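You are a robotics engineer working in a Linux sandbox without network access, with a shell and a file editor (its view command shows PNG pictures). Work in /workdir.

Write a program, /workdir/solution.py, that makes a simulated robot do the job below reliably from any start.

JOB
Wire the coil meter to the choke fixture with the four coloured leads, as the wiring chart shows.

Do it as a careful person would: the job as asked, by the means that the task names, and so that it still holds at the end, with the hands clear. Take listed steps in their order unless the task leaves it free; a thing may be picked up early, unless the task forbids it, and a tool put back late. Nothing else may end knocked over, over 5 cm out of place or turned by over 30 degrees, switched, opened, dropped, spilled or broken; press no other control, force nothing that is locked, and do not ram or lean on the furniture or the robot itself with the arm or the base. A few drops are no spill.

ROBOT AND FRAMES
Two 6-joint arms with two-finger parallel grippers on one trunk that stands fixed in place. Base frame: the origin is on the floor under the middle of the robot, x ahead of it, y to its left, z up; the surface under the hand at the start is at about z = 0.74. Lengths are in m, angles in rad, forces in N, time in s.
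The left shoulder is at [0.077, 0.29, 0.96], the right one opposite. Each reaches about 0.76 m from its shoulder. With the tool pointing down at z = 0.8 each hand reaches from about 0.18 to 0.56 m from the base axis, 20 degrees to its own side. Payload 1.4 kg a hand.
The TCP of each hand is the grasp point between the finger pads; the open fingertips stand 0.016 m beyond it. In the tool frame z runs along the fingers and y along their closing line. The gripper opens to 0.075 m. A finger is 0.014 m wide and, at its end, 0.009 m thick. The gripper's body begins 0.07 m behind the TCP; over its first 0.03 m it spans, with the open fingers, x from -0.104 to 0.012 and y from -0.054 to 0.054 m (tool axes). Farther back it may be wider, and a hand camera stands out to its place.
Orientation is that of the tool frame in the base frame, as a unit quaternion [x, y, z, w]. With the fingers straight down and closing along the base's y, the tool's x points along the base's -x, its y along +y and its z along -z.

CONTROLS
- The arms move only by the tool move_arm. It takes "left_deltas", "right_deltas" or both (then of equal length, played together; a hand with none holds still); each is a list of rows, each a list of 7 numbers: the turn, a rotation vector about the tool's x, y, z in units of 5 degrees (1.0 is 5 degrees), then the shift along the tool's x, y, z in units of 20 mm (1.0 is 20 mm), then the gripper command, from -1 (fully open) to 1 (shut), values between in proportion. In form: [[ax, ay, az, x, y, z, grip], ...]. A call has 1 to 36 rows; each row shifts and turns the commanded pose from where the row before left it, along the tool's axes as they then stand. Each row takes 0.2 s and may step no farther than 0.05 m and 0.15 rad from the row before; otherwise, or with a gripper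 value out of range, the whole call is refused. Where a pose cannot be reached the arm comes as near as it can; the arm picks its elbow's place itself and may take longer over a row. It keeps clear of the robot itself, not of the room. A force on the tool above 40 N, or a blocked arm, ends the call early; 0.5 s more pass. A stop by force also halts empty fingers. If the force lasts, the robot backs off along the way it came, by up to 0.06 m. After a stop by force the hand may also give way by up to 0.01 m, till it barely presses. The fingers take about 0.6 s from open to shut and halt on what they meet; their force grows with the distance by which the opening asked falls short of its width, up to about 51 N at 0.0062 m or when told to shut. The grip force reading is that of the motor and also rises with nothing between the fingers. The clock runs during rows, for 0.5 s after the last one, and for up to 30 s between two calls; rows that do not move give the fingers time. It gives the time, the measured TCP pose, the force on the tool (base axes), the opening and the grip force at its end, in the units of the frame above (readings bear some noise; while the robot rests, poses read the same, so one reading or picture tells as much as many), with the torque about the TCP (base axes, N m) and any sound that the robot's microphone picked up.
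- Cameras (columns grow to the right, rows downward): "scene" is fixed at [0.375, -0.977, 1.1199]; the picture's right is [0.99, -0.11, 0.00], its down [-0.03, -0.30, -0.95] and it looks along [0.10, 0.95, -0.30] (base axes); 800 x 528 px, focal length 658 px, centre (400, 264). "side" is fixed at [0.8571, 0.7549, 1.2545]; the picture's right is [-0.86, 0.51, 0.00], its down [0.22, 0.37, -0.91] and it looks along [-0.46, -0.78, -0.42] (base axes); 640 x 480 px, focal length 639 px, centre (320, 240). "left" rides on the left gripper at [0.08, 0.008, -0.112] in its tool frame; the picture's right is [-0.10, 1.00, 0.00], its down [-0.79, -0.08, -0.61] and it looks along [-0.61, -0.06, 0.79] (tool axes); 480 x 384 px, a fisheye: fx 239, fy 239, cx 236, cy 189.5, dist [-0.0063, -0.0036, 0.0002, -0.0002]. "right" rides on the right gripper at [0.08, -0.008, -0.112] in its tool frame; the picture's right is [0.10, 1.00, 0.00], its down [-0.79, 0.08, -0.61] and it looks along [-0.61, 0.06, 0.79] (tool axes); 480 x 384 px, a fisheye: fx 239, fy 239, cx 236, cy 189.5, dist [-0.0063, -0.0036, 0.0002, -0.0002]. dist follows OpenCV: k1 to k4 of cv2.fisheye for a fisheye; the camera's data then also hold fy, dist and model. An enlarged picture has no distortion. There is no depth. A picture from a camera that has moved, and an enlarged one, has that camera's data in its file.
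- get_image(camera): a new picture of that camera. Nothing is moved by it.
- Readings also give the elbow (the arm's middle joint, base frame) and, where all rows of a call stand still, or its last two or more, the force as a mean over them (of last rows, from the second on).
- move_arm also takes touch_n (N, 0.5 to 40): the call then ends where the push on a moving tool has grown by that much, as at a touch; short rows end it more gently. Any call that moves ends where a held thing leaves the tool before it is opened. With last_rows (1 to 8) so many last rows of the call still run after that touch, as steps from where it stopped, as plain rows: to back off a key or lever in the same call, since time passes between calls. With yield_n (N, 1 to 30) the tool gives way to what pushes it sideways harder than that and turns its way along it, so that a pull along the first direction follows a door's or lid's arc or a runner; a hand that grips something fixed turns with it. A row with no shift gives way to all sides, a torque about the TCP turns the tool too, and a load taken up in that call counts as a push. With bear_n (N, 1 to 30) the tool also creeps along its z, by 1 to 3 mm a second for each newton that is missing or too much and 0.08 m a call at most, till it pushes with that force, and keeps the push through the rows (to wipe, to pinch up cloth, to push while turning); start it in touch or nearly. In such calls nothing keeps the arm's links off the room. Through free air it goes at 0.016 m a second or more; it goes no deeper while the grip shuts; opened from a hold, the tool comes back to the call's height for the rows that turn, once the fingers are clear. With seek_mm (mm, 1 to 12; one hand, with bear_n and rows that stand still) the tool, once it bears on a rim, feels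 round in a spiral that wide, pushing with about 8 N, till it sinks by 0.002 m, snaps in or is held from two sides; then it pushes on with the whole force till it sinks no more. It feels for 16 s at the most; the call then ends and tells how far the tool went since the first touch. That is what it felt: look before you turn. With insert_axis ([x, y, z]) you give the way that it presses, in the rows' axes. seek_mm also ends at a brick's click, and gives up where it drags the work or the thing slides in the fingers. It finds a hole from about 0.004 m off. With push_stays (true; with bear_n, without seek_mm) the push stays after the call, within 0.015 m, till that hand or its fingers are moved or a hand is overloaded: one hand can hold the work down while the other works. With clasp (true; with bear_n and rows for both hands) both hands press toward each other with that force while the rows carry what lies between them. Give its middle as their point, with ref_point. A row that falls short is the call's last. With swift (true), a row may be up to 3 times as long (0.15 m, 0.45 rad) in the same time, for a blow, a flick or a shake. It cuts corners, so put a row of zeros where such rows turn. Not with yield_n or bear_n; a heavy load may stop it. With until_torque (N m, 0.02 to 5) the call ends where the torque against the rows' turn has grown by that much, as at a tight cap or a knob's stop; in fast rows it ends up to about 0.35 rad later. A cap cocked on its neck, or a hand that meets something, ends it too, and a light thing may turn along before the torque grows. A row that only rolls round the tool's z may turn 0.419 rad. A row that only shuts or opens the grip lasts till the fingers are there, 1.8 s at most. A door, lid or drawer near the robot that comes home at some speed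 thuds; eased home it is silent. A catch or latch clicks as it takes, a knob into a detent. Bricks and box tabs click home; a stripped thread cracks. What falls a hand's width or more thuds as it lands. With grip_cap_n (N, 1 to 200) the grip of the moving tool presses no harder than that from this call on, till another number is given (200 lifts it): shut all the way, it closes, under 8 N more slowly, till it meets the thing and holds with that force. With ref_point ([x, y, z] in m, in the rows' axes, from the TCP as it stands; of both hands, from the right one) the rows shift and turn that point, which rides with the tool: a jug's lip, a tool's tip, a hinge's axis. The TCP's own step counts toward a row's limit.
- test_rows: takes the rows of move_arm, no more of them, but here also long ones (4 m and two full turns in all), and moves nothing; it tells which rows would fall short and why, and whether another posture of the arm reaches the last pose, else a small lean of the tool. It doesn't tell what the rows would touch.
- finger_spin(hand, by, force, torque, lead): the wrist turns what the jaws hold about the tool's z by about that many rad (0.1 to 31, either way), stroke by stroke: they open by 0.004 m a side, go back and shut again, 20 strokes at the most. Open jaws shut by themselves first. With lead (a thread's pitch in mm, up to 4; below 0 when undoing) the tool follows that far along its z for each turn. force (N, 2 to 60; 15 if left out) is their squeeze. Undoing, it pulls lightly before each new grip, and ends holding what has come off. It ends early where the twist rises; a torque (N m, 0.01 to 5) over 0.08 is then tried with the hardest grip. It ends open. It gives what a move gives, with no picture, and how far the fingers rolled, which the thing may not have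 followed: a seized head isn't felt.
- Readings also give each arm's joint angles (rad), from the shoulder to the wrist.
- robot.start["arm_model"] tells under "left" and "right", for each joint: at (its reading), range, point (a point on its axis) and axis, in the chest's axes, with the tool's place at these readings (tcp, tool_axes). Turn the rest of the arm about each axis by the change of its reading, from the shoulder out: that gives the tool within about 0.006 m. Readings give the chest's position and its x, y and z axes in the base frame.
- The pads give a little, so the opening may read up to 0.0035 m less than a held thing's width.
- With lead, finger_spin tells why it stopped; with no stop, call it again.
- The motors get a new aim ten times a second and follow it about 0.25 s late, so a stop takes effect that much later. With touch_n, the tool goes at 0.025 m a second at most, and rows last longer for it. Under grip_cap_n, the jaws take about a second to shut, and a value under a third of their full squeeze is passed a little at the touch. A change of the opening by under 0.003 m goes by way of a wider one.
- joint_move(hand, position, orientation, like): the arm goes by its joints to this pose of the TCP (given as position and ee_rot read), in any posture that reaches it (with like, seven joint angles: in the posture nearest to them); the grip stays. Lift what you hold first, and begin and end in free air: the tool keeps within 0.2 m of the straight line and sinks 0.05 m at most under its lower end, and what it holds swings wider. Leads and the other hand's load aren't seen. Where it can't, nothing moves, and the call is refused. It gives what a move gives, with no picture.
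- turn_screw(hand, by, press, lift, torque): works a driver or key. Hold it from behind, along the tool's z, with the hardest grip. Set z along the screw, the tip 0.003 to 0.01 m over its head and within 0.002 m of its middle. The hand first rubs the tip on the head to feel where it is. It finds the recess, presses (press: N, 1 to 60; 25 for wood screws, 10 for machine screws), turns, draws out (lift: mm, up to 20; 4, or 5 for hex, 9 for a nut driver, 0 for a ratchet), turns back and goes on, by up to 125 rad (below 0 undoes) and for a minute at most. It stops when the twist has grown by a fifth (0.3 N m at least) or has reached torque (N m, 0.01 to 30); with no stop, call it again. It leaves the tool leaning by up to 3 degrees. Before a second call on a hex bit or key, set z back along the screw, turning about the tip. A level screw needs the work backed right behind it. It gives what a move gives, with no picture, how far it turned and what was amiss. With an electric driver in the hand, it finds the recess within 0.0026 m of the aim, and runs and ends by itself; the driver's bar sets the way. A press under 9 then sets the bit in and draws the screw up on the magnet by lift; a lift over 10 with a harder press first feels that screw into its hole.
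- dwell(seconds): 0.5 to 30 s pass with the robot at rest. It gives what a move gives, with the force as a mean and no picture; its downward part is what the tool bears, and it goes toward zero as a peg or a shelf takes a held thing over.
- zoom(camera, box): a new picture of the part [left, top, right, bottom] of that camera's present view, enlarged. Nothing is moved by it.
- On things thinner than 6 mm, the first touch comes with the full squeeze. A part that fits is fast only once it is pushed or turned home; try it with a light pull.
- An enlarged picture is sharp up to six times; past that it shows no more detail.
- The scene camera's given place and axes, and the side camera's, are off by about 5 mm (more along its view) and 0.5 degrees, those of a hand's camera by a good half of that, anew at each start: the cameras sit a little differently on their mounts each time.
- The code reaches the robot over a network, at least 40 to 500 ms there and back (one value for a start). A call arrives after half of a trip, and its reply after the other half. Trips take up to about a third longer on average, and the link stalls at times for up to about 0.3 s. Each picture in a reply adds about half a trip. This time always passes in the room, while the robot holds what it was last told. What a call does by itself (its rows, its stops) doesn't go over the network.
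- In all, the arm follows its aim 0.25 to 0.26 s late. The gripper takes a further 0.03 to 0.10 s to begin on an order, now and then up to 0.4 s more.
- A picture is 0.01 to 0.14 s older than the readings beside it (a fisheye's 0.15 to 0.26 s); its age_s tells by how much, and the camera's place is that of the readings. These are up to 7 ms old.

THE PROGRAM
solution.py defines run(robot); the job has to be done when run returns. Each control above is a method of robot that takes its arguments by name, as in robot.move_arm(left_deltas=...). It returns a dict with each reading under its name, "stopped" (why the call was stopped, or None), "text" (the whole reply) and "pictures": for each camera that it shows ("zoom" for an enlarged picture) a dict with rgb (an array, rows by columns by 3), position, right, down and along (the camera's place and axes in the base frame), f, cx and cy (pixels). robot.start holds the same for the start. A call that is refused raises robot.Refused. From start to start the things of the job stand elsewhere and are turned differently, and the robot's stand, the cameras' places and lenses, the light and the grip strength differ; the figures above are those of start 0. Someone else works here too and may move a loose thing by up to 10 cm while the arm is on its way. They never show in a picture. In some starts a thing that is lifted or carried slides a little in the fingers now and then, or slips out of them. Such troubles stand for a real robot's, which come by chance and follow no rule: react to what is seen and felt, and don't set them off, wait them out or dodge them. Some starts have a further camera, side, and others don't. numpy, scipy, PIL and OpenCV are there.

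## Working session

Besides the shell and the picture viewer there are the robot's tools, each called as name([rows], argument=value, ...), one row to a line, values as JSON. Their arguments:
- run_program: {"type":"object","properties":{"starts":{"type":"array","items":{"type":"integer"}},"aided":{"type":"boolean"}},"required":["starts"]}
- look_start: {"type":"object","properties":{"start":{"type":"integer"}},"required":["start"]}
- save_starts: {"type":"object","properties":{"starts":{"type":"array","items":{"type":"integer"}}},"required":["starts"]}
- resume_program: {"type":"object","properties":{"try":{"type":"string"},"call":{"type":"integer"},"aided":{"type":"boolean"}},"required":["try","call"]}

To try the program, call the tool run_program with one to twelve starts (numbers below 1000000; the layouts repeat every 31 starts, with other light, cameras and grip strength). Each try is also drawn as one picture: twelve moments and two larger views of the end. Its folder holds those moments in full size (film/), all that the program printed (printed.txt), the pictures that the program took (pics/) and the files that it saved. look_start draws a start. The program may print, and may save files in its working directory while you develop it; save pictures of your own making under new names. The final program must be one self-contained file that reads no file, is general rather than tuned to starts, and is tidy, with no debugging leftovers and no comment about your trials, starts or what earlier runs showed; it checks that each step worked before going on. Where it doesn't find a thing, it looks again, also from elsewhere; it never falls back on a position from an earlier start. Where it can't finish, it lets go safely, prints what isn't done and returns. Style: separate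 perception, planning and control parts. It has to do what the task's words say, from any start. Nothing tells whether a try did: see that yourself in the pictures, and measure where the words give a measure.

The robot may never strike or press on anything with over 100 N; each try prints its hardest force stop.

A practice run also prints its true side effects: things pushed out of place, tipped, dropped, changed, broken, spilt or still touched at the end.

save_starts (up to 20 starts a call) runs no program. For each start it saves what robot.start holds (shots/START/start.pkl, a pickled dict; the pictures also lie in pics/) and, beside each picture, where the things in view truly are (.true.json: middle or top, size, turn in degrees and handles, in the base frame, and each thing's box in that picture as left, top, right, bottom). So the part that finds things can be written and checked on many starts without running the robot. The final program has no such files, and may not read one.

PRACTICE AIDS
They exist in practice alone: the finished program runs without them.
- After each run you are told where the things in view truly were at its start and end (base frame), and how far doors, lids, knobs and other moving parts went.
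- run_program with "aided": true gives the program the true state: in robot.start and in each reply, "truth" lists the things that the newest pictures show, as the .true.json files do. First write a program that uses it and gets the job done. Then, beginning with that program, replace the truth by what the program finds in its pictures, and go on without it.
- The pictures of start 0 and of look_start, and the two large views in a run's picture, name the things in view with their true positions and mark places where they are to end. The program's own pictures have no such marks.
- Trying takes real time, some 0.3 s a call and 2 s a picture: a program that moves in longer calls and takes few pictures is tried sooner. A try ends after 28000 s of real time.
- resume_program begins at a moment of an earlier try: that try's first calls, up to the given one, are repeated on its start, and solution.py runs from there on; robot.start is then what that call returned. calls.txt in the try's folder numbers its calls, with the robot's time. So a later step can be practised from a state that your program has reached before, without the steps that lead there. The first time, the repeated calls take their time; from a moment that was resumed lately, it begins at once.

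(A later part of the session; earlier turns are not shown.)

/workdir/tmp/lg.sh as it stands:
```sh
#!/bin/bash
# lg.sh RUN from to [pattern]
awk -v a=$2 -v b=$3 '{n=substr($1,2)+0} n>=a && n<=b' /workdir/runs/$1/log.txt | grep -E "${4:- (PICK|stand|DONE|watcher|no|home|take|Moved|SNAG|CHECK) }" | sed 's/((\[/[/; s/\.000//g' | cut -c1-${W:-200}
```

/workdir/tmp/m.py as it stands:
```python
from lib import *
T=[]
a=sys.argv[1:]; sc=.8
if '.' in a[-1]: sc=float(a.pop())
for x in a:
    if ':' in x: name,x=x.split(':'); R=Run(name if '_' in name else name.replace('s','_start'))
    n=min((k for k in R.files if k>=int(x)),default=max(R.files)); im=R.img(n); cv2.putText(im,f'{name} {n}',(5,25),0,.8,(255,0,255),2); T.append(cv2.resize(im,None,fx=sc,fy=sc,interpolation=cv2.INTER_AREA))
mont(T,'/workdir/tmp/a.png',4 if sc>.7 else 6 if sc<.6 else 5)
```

```bash
cd /workdir/tmp; W=200 ./lg.sh 031_start88 485 540 " (PICK|take|play) " | cut -c1-150; echo;  W=200 ./lg.sh 031_start90 278 325 " (PICK|take|play) " | cut -c1-150; echo;  W=200 ./lg.sh 031_start90 450 510 " (PICK|stand|home|play) " | cut -c1-170; python m.py 031s88:487 489 491 496 500 504 031s90:280 284 289 293 499 505 0.8
```

```text
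#485 793s PICK blue left [0.467 0.196 0.745] 168.2 12   ([0.354 0.086 0.746] 180.0) [0.504 0.029 0.800] -110.0 2) ([0.469 0.197 0.747] 79.0 90))
#486 797s play left 6 [0.464 0.196 0.797] strain 1.633 F (-0.200 0.800 0.700) w 0.024 
#487 797s take False 0.859 1.775 41.8 0.653 [0.466 0.194 0.745] 0.164 [0.504 0.029 0.800] -110.0 2) ([0.469 0.197 0.747] 79.0 90))
#488 799s play left 4 [0.462 0.195 0.770] strain 1.954 F (-1.400 0.800 0.700) w 0.024 
#489 799s take False 0.662 0.101 14.7 0.663 [0.465 0.194 0.744] 0.217 [0.504 0.029 0.800] -110.0 2) ([0.469 0.197 0.747] 79.0 90))
#490 801s play left 4 [0.465 0.196 0.763] strain 11.0 F (-0.800 1.600 3.7) w 0.024 
#491 802s play left 5 [0.465 0.197 0.791] strain 2.9 F (-0.400 0.100 -0.400) w 0.024 
#492 804s play left 6 [0.443 0.196 0.838] strain 3.6 F (1.300 -1.300 -0.400) w 0.024 
#494 804s PICK blue left [0.466 0.194 0.746] 168.1 24   ([0.354 0.086 0.746] 180.0) [0.504 0.029 0.800] -110.0 2) ([0.469 0.197 0.747] 79.0 90))
#495 808s play left 6 [0.464 0.196 0.804] strain 7.8 F (-0.900 -0.200 0.500) w 0.030 
#496 808s take False 3.7 0.017 47.8 1.067 [0.466 0.196 0.745] 0.277 [0.504 0.029 0.800] -110.0 2) ([0.469 0.197 0.747] 79.0 90))
#497 810s play left 4 [0.459 0.198 0.772] strain 1.889 F (-1 -0.900 1.100) w 0.030 
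#498 810s take False 1.971 0.887 16.5 0.218 [0.466 0.196 0.744] 0.473 [0.504 0.029 0.800] -110.0 2) ([0.469 0.197 0.747] 79.0 90))
#499 812s play left 5 [0.462 0.199 0.756] strain 3.9 F (-0.300 0.700 1.300) w 0.030 
#500 813s play left 2 [0.462 0.199 0.755] strain 6.5 F (-3.7 2.9 5.5) w 0.030 
#501 813s take True 1.123 5.5 0.498 1.001 [0.466 0.193 0.744] 0.714 [0.504 0.029 0.800] -110.0 2) ([0.469 0.197 0.747] 79.0 90))
#502 814s play left 3 [0.462 0.199 0.756] strain 5.4 F (1.300 1.600 -0.300) w 0.030 
#503 816s play left 4 [0.462 0.198 0.756] strain 5.8 F (-0.100 2.5 3.4) w 0.030 
#504 816s take True 1.265 5.4 0.401 1.194 [0.465 0.192 0.744] 0.810 [0.504 0.029 0.800] -110.0 1) ([0.469 0.197 0.747] 79.0 90))
#505 817s play left 2 [0.461 0.198 0.757] strain 4.9 F (1.800 1.500 0.800) w 0.030 
#506 819s play left 3 [0.461 0.197 0.757] strain 5.4 F (0 3.9 2.9) w 0.030 
#507 819s take True 1.379 4.5 0.494 0.997 [0.464 0.192 0.745] 0.877 [0.504 0.029 0.800] -110.0 1) ([0.469 0.197 0.747] 79.0 90))
#508 820s play left 2 [0.459 0.197 0.759] strain 4.2 F (1.900 2.1 -1.300) w 0.030 
#509 822s play left 3 [0.459 0.197 0.758] strain 5.4 F (0.600 4.4 3.4) w 0.030 
#510 822s take True 1.934 3.8 0.541 0.826 [0.463 0.192 0.747] 0.789 [0.503 0.029 0.800] -110.0 1) ([0.469 0.197 0.747] 79.0 90))
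#511 823s play left 3 [0.457 0.196 0.761] strain 2.6 F (1.300 3.1 -0.400) w 0.030 
#512 824s play left 3 [0.457 0.195 0.760] strain 4.8 F (-1.500 5.7 5.8) w 0.030 
#514 826s play left 5 [0.448 0.182 0.787] strain 16.3 F (-0.200 0.900 -0.900) w 0.030 
#515 828s play left 6 [0.437 0.178 0.846] strain 17.9 F (1.300 -0.100 -0.400) w 0.030 
#516 830s play left 3 [0.442 0.195 0.845] strain 0.476 F (-0.300 0.100 0.400) w 0.030 
#519 833s play left 6 [0.488 0.188 0.914] strain 1.628 F (-4.4 1.800 -1.100) w 0.030 
#520 833s PICK blue left [0.468 0.196 0.744] 168.3 34   ([0.354 0.086 0.746] 180.0) [0.503 0.029 0.800] -110.0 1) ([0.469 0.197 0.747] 79.0 90))
#521 837s play left 8 [0.459 0.199 0.797] strain 2.4 F (0.200 -0.200 0.300) w 0.030 
#522 837s take False 0.709 2.8 42.3 0.535 [0.467 0.194 0.744] 0.562 [0.503 0.029 0.800] -110.0 1) ([0.469 0.197 0.747] 79.0 90))
#523 838s play left 4 [0.457 0.197 0.770] strain 3.1 F (-0.400 -0.700 -0.200) w 0.030 
#524 838s take False 3.2 1.474 15.1 0.506 [0.468 0.193 0.744] 0.846 [0.503 0.029 0.800] -110.0 1) ([0.469 0.197 0.747] 79.0 90))
#525 840s play left 5 [0.461 0.197 0.755] strain 3.5 F (-1.400 1 3.4) w 0.030 
#526 840s take True 1.480 2.6 0.490 0.344 [0.467 0.193 0.744] 1.115 [0.503 0.029 0.800] -110.0 1) ([0.469 0.197 0.747] 79.0 90))
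#527 842s play left 2 [0.462 0.197 0.756] strain 0.725 F (-0.500 -0.300 0.400) w 0.011 
#528 844s play left 5 [0.461 0.197 0.816] strain 3.9 F (-0.100 -0.400 -0.600) w 0.011 
#529 846s play left 5 [0.460 0.189 0.871] strain 5.2 F (-0.500 0.300 -0.800) w 0.011 
#530 847s play left 5 [0.448 0.125 0.873] strain 3.2 F (-0.900 -0.600 0.200) w 0.011 
#531 849s play left 5 [0.438 0.086 0.844] strain 2.1 F (0 -0.100 0.400) w 0.011 
#532 851s play left 5 [0.422 0.085 0.793] strain 9.9 F (0.500 0.700 2.1) w 0.011 
#533 852s play left 5 [0.347 0.088 0.764] strain 2.1 F (0.900 -0.400 0.200) w 0.011 
#534 854s play left 4 [0.347 0.086 0.758] strain 2.7 F (-0.600 0.800 1.800) w 0.011 
#535 855s play left 2 [0.347 0.085 0.758] strain 1.209 F (-0.400 0.700 -0.400) w 0.026 
#536 857s play left 4 [0.346 0.086 0.787] strain 1.122 F (0.600 0.200 -0.700) w 0.026 
#537 860s play left 11 [0.344 0.083 0.841] strain 4.3 F (-0.300 -0.100 0.500) w 0.026 
#539 860s PICK blue right [0.351 0.092 0.747] -175.9 0   None [0.503 0.029 0.800] -110.0 1) ([0.352 0.093 0.750] -67.0 70))
#540 865s play left 17 [0.228 0.500 0.989] strain 1.725 F (0.300 0.200 0.500) w 0.026 

#278 454s PICK red right [0.410 -0.148 0.746] -147.2 0   ([0.326 -0.114 0.746] 180.0) [0.475 0.015 0.786] 128.0 1) ([0.403 -0.153 0.750] 142.0 70))
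#279 457s play right 6 [0.411 -0.148 0.796] strain 1.966 F (1 0.900 0.800) w 0.019 
#280 457s take False 3.7 0.114 41.0 1.722 [0.408 -0.149 0.746] 16.3 [0.475 0.015 0.786] 128.0 1) ([0.403 -0.153 0.750] 142.0 70))
#281 459s play right 4 [0.405 -0.149 0.770] strain 2.7 F (-2.1 -1.400 0.700) w 0.019 
#282 459s take False 2.1 0.324 14.1 28.3 [0.406 -0.147 0.746] 12.9 [0.475 0.015 0.786] 128.0 1) ([0.403 -0.153 0.750] 142.0 69))
#283 462s play right 10 [0.427 -0.164 0.771] strain 27.0 F (4.4 -3.5 -0.900) w 0.019 
#284 464s play right 6 [0.426 -0.168 0.796] strain 7.1 F (0.100 -0.800 -1.300) w 0.019 
#285 466s play right 9 [0.404 -0.145 0.848] strain 4.1 F (1.700 0.400 -0.400) w 0.019 
#287 466s PICK red right [0.432 -0.165 0.746] -139.4 0   ([0.326 -0.114 0.746] 180.0) [0.474 0.015 0.786] 128.0 1) ([0.425 -0.170 0.750] 158.0 70))
#288 470s play right 9 [0.434 -0.165 0.799] strain 3.8 F (0.500 0.300 0.700) w 0.030 
#289 470s take False 3.3 2.7 43.2 2.8 [0.429 -0.165 0.746] 8.7 [0.474 0.015 0.786] 128.0 1) ([0.425 -0.170 0.750] 158.0 70))
#290 472s play right 4 [0.431 -0.165 0.773] strain 1.853 F (0.300 -0.700 0.600) w 0.030 
#291 472s take False 0.268 2.8 16.4 3.8 [0.429 -0.163 0.747] 13.0 [0.474 0.015 0.786] 128.0 1) ([0.427 -0.169 0.750] 160.0 70))
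#292 474s play right 6 [0.431 -0.162 0.766] strain 11.7 F (-2.7 -2.1 5.7) w 0.030 
#293 476s play right 5 [0.428 -0.163 0.792] strain 5.4 F (0.600 0.300 -0.100) w 0.030 
#294 478s play right 9 [0.426 -0.162 0.846] strain 1.711 F (-0.600 0.200 -0.100) w 0.030 
#297 481s play right 5 [0.438 -0.133 0.917] strain 1.967 F (-2.0 -0.200 -0.800) w 0.030 
#298 481s PICK red right [0.435 -0.164 0.745] -138.7 12   ([0.326 -0.114 0.746] 180.0) [0.474 0.015 0.786] 128.0 1) ([0.428 -0.168 0.750] 159.0 70))
#299 484s play right 8 [0.435 -0.164 0.798] strain 4.0 F (0.300 0.800 0.700) w 0.030 
#300 484s take False 3.8 2.7 41.1 5.0 [0.433 -0.163 0.747] 5.0 [0.474 0.015 0.786] 128.0 1) ([0.428 -0.168 0.750] 159.0 70))
#301 486s play right 4 [0.430 -0.165 0.772] strain 1.067 F (-0.500 -0.100 -0.500) w 0.030 
#302 486s take False 0.011 0.987 14.2 1.041 [0.431 -0.162 0.747] 7.4 [0.474 0.015 0.786] 128.0 1) ([0.428 -0.168 0.750] 159.0 70))
#303 488s play right 4 [0.435 -0.162 0.763] strain 9.0 F (-0.300 -0.900 3.3) w 0.030 
#304 488s take True 7.9 2.8 2.4 1.584 [0.429 -0.164 0.750] 9.3 [0.474 0.015 0.786] 128.0 1) ([0.428 -0.167 0.750] 158.0 70))
#305 490s play right 3 [0.431 -0.164 0.764] strain 4.3 F (1.500 -0.300 1.300) w 0.030 
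#306 491s play right 4 [0.420 -0.169 0.757] strain 8.4 F (-0.500 0.300 0.500) w 0.030 
#307 492s play right 3 [0.421 -0.169 0.755] strain 7.0 F (-1.600 -1.100 1.400) w 0.030 
#308 493s play right 2 [0.421 -0.169 0.755] strain 8.2 F (-2.5 -1 3.1) w 0.030 
#309 493s take True 10.5 2.7 1.806 1.881 [0.432 -0.161 0.746] 12.0 [0.474 0.015 0.786] 128.0 1) ([0.428 -0.168 0.750] 159.0 70))
#310 495s play right 3 [0.424 -0.167 0.758] strain 7.7 F (-0.600 -1.100 0.600) w 0.030 
#311 496s play right 4 [0.426 -0.164 0.756] strain 4.4 F (-1.600 -1.600 0.400) w 0.030 
#312 498s play right 3 [0.427 -0.163 0.755] strain 5.3 F (-1.900 -0.900 6.0) w 0.030 
#313 498s take True 3.7 1.107 1.330 0.960 [0.433 -0.159 0.746] 13.7 [0.474 0.015 0.786] 128.0 1) ([0.428 -0.168 0.750] 158.0 70))
#314 499s play right 2 [0.425 -0.163 0.755] strain 4.0 F (-1.900 -0.700 1.600) w 0.011 
#315 501s play right 5 [0.424 -0.163 0.822] strain 1.473 F (-0.100 -0.900 -1.200) w 0.011 
#316 504s play right 11 [0.414 -0.114 0.849] strain 2.3 F (-1.600 -0.700 -0.400) w 0.011 
#317 506s play right 5 [0.391 -0.113 0.789] strain 1.361 F (0.600 -0.100 -0.600) w 0.011 
#318 507s play right 5 [0.326 -0.112 0.765] strain 3.9 F (0.900 0.700 -0.700) w 0.011 
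#319 509s play right 4 [0.322 -0.115 0.757] strain 1.982 F (-0.800 -0.900 -0.100) w 0.011 
#320 510s play right 2 [0.322 -0.115 0.756] strain 4.6 F (-1.500 -1.100 3.5) w 0.011 
#321 511s play right 2 [0.321 -0.115 0.756] strain 1.163 F (-0.700 0.300 0.500) w 0.026 
#322 512s play right 4 [0.319 -0.117 0.785] strain 3.3 F (0.700 -0.800 -0.400) w 0.026 
#323 514s play right 7 [0.319 -0.115 0.839] strain 1.455 F (0 -0.900 -0.100) w 0.026 
#325 514s PICK red left [0.334 -0.112 0.746] -172.9 0   None [0.474 0.015 0.786] 128.0 0) ([0.329 -0.116 0.749] 102.0 76))

#450 711s play left 5 [0.475 0.078 0.918] strain 2.4 F (-3.8 3.1 -0.800) w 0.011 
#451 713s play left 5 [0.478 0.016 0.920] strain 5.1 F (-1 1.500 -0.400) w 0.011 
#452 715s play left 6 [0.473 -0.054 0.904] strain 8.3 F (2.4 -1.600 0.800) w 0.011 
#453 717s play left 6 [0.475 -0.056 0.841] strain 5.4 F (-0.500 0.300 1.300) w 0.011 
#454 720s play right 15 [0.351 -0.321 1.001] strain 1.647 F (-0.200 -0.100 0.900) w 0.026 
#456 720s stand blue fixture tip [2.9 4.5 36.2] lean [-30.7 -0.3] held [2.3 0.3 -4.3] 32.5 [0.453 0.179 0.800] -84.0 1) ([0.484 -0.059 0.832] -61.0 32))
#457 724s play left 6 [0.470 -0.055 0.815] strain 3.0 F (-1.200 2.0 1.400) w 0.011 
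#459 724s stand blue fixture tip [-0.7 2.4 12.1] lean [-30.3 0.0] held [2.1 0.3 -4.6] 32.2 [0.453 0.179 0.800] -84.0 1) ([0.480 -0.060 0.808] -60.0 32))
#460 727s play left 7 [0.472 -0.059 0.809] strain 4.1 F (0.100 0.100 0.400) w 0.011 
#462 727s stand blue fixture tip [2.2 -0.7 6.6] lean [-30.7 -0.6] held [2.2 0.3 -4.6] 32.9 [0.453 0.179 0.800] -84.0 1) ([0.481 -0.063 0.802] -61.0 32))
#463 731s play left 7 [0.470 -0.060 0.806] strain 2.7 F (-0.400 0.200 1.300) w 0.011 
#465 731s stand blue fixture tip [1.5 -2.5 3.7] lean [-30.6 -0.1] held [1.9 0.3 -4.5] 32.6 [0.453 0.179 0.800] -84.0 1) ([0.480 -0.065 0.799] -61.0 32))
#466 735s play left 8 [0.471 -0.054 0.802] strain 4.5 F (0.600 0.800 0.200) w 0.011 
#468 735s stand blue fixture tip [-1.0 3.9 0.6] lean [-32.0 0.4] held [1.8 0.3 -4.3] 33.3 [0.453 0.179 0.800] -84.0 1) ([0.480 -0.058 0.796] -61.0 33))
#469 739s play left 8 [0.468 -0.058 0.802] strain 3.9 F (0.700 0.900 0.500) w 0.011 
#471 739s stand blue fixture tip [-2.6 -1.1 -0.2] lean [-31.8 -0.1] held [1.8 0.2 -4.4] 33.2 [0.453 0.179 0.800] -84.0 1) ([0.477 -0.062 0.795] -61.0 33))
#472 743s play left 8 [0.468 -0.057 0.801] strain 4.3 F (0.600 0.500 0.600) w 0.011 
#474 743s stand blue fixture tip [-2.4 -0.3 -0.6] lean [-31.6 -0.1] held [1.8 0.2 -4.4] 33.1 [0.453 0.179 0.800] -84.0 1) ([0.477 -0.061 0.795] -61.0 33))
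#475 747s play left 8 [0.468 -0.056 0.802] strain 3.8 F (-0.100 -0.400 0.400) w 0.011 
#477 747s stand blue fixture tip [-2.8 0.5 0.1] lean [-32.0 -0.0] held [1.8 0.2 -4.4] 33.3 [0.453 0.179 0.800] -84.0 1) ([0.477 -0.061 0.796] -61.0 33))
#478 750s play left 8 [0.472 -0.058 0.806] strain 1.788 F (-0.200 0.100 0.800) w 0.011 
#480 750s stand blue fixture tip [1.3 0.1 3.8] lean [-30.6 -0.2] held [2.0 0.2 -4.6] 32.3 [0.453 0.179 0.800] -84.0 1) ([0.481 -0.062 0.799] -61.0 32))
#481 754s play left 8 [0.472 -0.058 0.802] strain 24.6 F (-0.900 1.100 3.6) w 0.011 
#482 755s play left 1 [0.471 -0.058 0.802] strain 24.6 F (-0.100 0.900 2.9) w 0.012 
#483 757s play left 7 [0.455 -0.052 0.800] strain 48.5 F (3.5 -1.200 2.9) w 0.013 
#484 759s play left 1 [0.455 -0.052 0.800] strain 48.3 F (4.0 -1.500 1.700) w 0.011 
#485 760s play left 4 [0.457 -0.051 0.802] strain 3.8 F (1.600 -1.800 -1.400) w 0.011 
#487 760s stand blue fixture tip [0.3 0.2 -3.8] lean [-0.357 -0.611] held [1.5 0.6 -6.0] 1.033 [0.453 0.179 0.800] -84.0 1) ([0.466 -0.057 0.797] -56.0 1))
#488 766s play left 20 [0.456 -0.051 0.796] strain 1.068 F (-0.600 0.500 -0.100) w 0.011 
#490 766s stand blue fixture tip [0.3 0.2 -8.7] lean [0.111 -0.678] held [1.6 0.7 -6.0] 0.911 [0.453 0.179 0.800] -84.0 1) ([0.466 -0.057 0.792] -56.0 1))
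#491 769s play left 1 [0.456 -0.051 0.796] strain 0.942 F (-1.100 0.600 -0.600) w 0.026 
#491 769s home blue fixture 4.0 [7.0 -0.2 8.2] [0.453 0.179 0.800] -84.0 1) ([0.466 -0.057 0.792] -56.0 1))
#492 772s play left 13 [0.450 -0.052 0.809] strain 10.1 F (-4.5 2.6 2.3) w 0.026 
#493 772s home blue fixture 6.9 [8.5 -5.7 -8.1] [0.453 0.179 0.800] -84.0 1) ([0.468 -0.057 0.792] -57.0 6))
#494 774s play left 3 [0.455 -0.053 0.807] strain 7.5 F (-5.6 3.1 2.2) w 0.026 
#495 774s home blue fixture 6.9 [5.4 -5.0 -4.3] [0.453 0.179 0.800] -84.0 1) ([0.469 -0.057 0.792] -57.0 6))
#496 777s play left 3 [0.467 -0.052 0.800] strain 6.8 F (-0.300 0.300 1.800) w 0.026 
#497 777s home blue fixture 6.6 [-2.3 1.5 7.0] [0.453 0.179 0.800] -84.0 1) ([0.469 -0.057 0.792] -57.0 6))
#498 779s play left 3 [0.467 -0.052 0.806] strain 5.0 F (-2.2 1.500 0.200) w 0.026 
#499 779s home blue fixture 6.7 [-4.5 2.6 1.8] [0.453 0.179 0.800] -84.0 1) ([0.469 -0.057 0.792] -57.0 6))
#500 780s play left 2 [0.464 -0.051 0.804] strain 3.6 F (-0.700 0.900 0.400) w 0.026 
#501 780s home blue fixture 6.5 [-1.4 3.6 2.7] [0.453 0.179 0.800] -84.0 1) ([0.468 -0.057 0.792] -57.0 5))
#502 782s play left 2 [0.464 -0.053 0.810] strain 4.8 F (1.800 -1.500 -0.300) w 0.026 
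#503 782s home blue fixture 6.6 [-4.0 2.7 -2.4] [0.453 0.179 0.800] -84.0 1) ([0.468 -0.057 0.792] -57.0 5))
#504 784s play left 3 [0.463 -0.053 0.805] strain 2.6 F (0.700 0.100 0.600) w 0.026 
#505 784s home blue fixture 6.3 [-1.4 1.7 1.6] [0.453 0.179 0.800] -84.0 1) ([0.468 -0.057 0.792] -57.0 4))
#506 786s play left 2 [0.462 -0.053 0.805] strain 1.770 F (0.100 1.600 0.400) w 0.026 
#508 789s play left 5 [0.429 -0.044 0.818] strain 3.8 F (1.200 -0.700 -0.400) w 0.026 
#509 792s play right 15 [0.228 -0.498 0.989] strain 1.320 F (-0.200 1.300 -0.200) w 0.026 
#510 796s play left 14 [0.328 0.231 0.923] strain 0.868 F (-0.100 1 -0.400) w 0.026 
```

View /workdir/tmp/a.png

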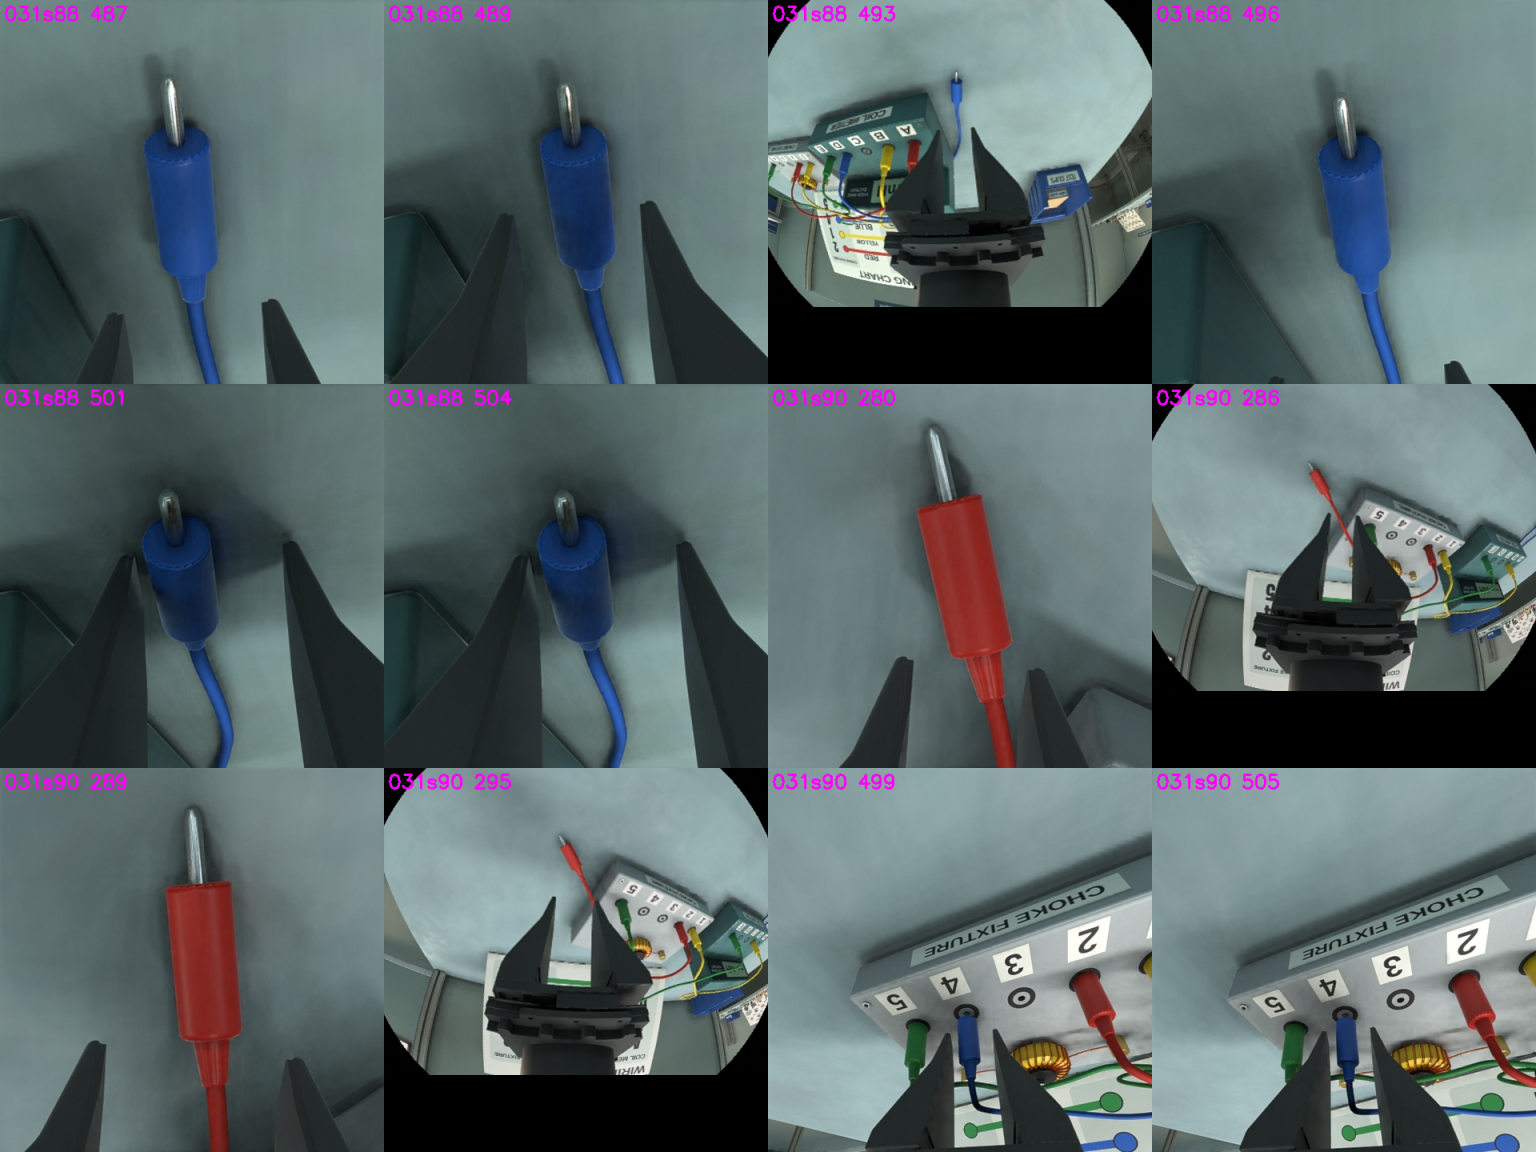

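```bash
cd /workdir; cat tmp/ed.py; sed -n 60,110p src/p20_panels.py; grep -n "BOX_FRONT *[,=].*=" src/*.py; cat tmp/build.py
```

```text
import os
os.chdir('/workdir/src')
def sub(f,*pairs):
    s=open(f).read()
    for a,b in pairs:
        assert a in s,(f,a); s=s.replace(a,b)
    open(f,'w').write(s)
def between(f,a,b,new):
    s=open(f).read(); i=s.index(a); j=s.index(b,i) if b else len(s); open(f,'w').write(s[:i]+new+s[j:])

BENCH = 0.74
SOCKET_PITCH = 0.036
LABEL_X, LABEL_HALF = -0.025, 0.009
BOX_FRONT, BOX_BACK, BOX_HALF = -0.0375, 0.1075, 0.098

# A box's frame: origin in the middle socket, x to its back, y to its left, z up.
# plate is the depth of its name plate's middle; parts are (low, high) corners of what stands on it.
BoxKind = namedtuple("BoxKind", "name sockets top plate parts")
METER = BoxKind("meter", "ABCDE", BENCH + 0.048, 0.023,
                (((0.0675, -BOX_HALF, 0), (BOX_BACK, BOX_HALF, 0.06)),))
FIXTURE = BoxKind("fixture", "12345", BENCH + 0.034, 0.016,
                  (((0.04, -0.072, 0), (0.1, 0.072, 0.03)),))
KINDS = (METER, FIXTURE)


def socket_place(index):
    return np.array([0.0, (2 - index) * SOCKET_PITCH, 0.0])


def on_bench(point):
    return np.array([point[0], point[1], BENCH])


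def nearest_foot(box, point):
    """The point of a box's footprint that is nearest to a point."""
    x, y, _ = box.local(point)
    return on_bench(box.apply([np.clip(x, BOX_FRONT, BOX_BACK), np.clip(y, -BOX_HALF, BOX_HALF), 0]))


def panel_edges():
    """Edges of the labels and socket rings: points, tangents, and the way to the light side."""
    edges = []
    for index in range(5):
        socket = socket_place(index)
        for out in map(bearing, np.arange(4) * np.pi / 2):
            along = np.cross(UP, out)
            edges += [(socket + [LABEL_X, 0, 0] + LABEL_HALF * out + s * along, along, -out)
                      for s in np.linspace(-0.0065, 0.0065, 6)]
        for radius, side, count in ((0.0085, 1, 24), (0.00525, -1, 12)):
            edges += [(socket + radius * out, np.cross(UP, out), side * out)
                      for out in map(bearing, np.arange(count) * 2 * np.pi / count)]
    return np.array(edges).transpose(1, 0, 2)


def plate_edges(kind):
    """Edges of the name plate on a box's front, in the same form."""
    middle, left = np.array([BOX_FRONT, 0, -kind.plate]), np.array([0.0, 1.0, 0.0])
    edges = [(middle + s * left + side * 0.008 * UP, left, -side * UP)
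             for side in (-1, 1) for s in np.linspace(-0.05, 0.05, 20)]
    edges += [(middle + side * 0.055 * left + s * UP, UP, -side * left)
src/p20_panels.py:64:BOX_FRONT, BOX_BACK, BOX_HALF = -0.0375, 0.1075, 0.098
import glob,sys,re
final='final' in sys.argv
s=''.join(open(f).read() for f in sorted(glob.glob('/workdir/src/p[0-8]*.py' if final else '/workdir/src/p*.py')))
if final: s=''.join(l for l in s.splitlines(True) if not l.rstrip().endswith('# DEV'))
compile(s,'solution.py','exec')
open('/workdir/solution.py','w').write(s); print(len(s.splitlines()),'lines')
```

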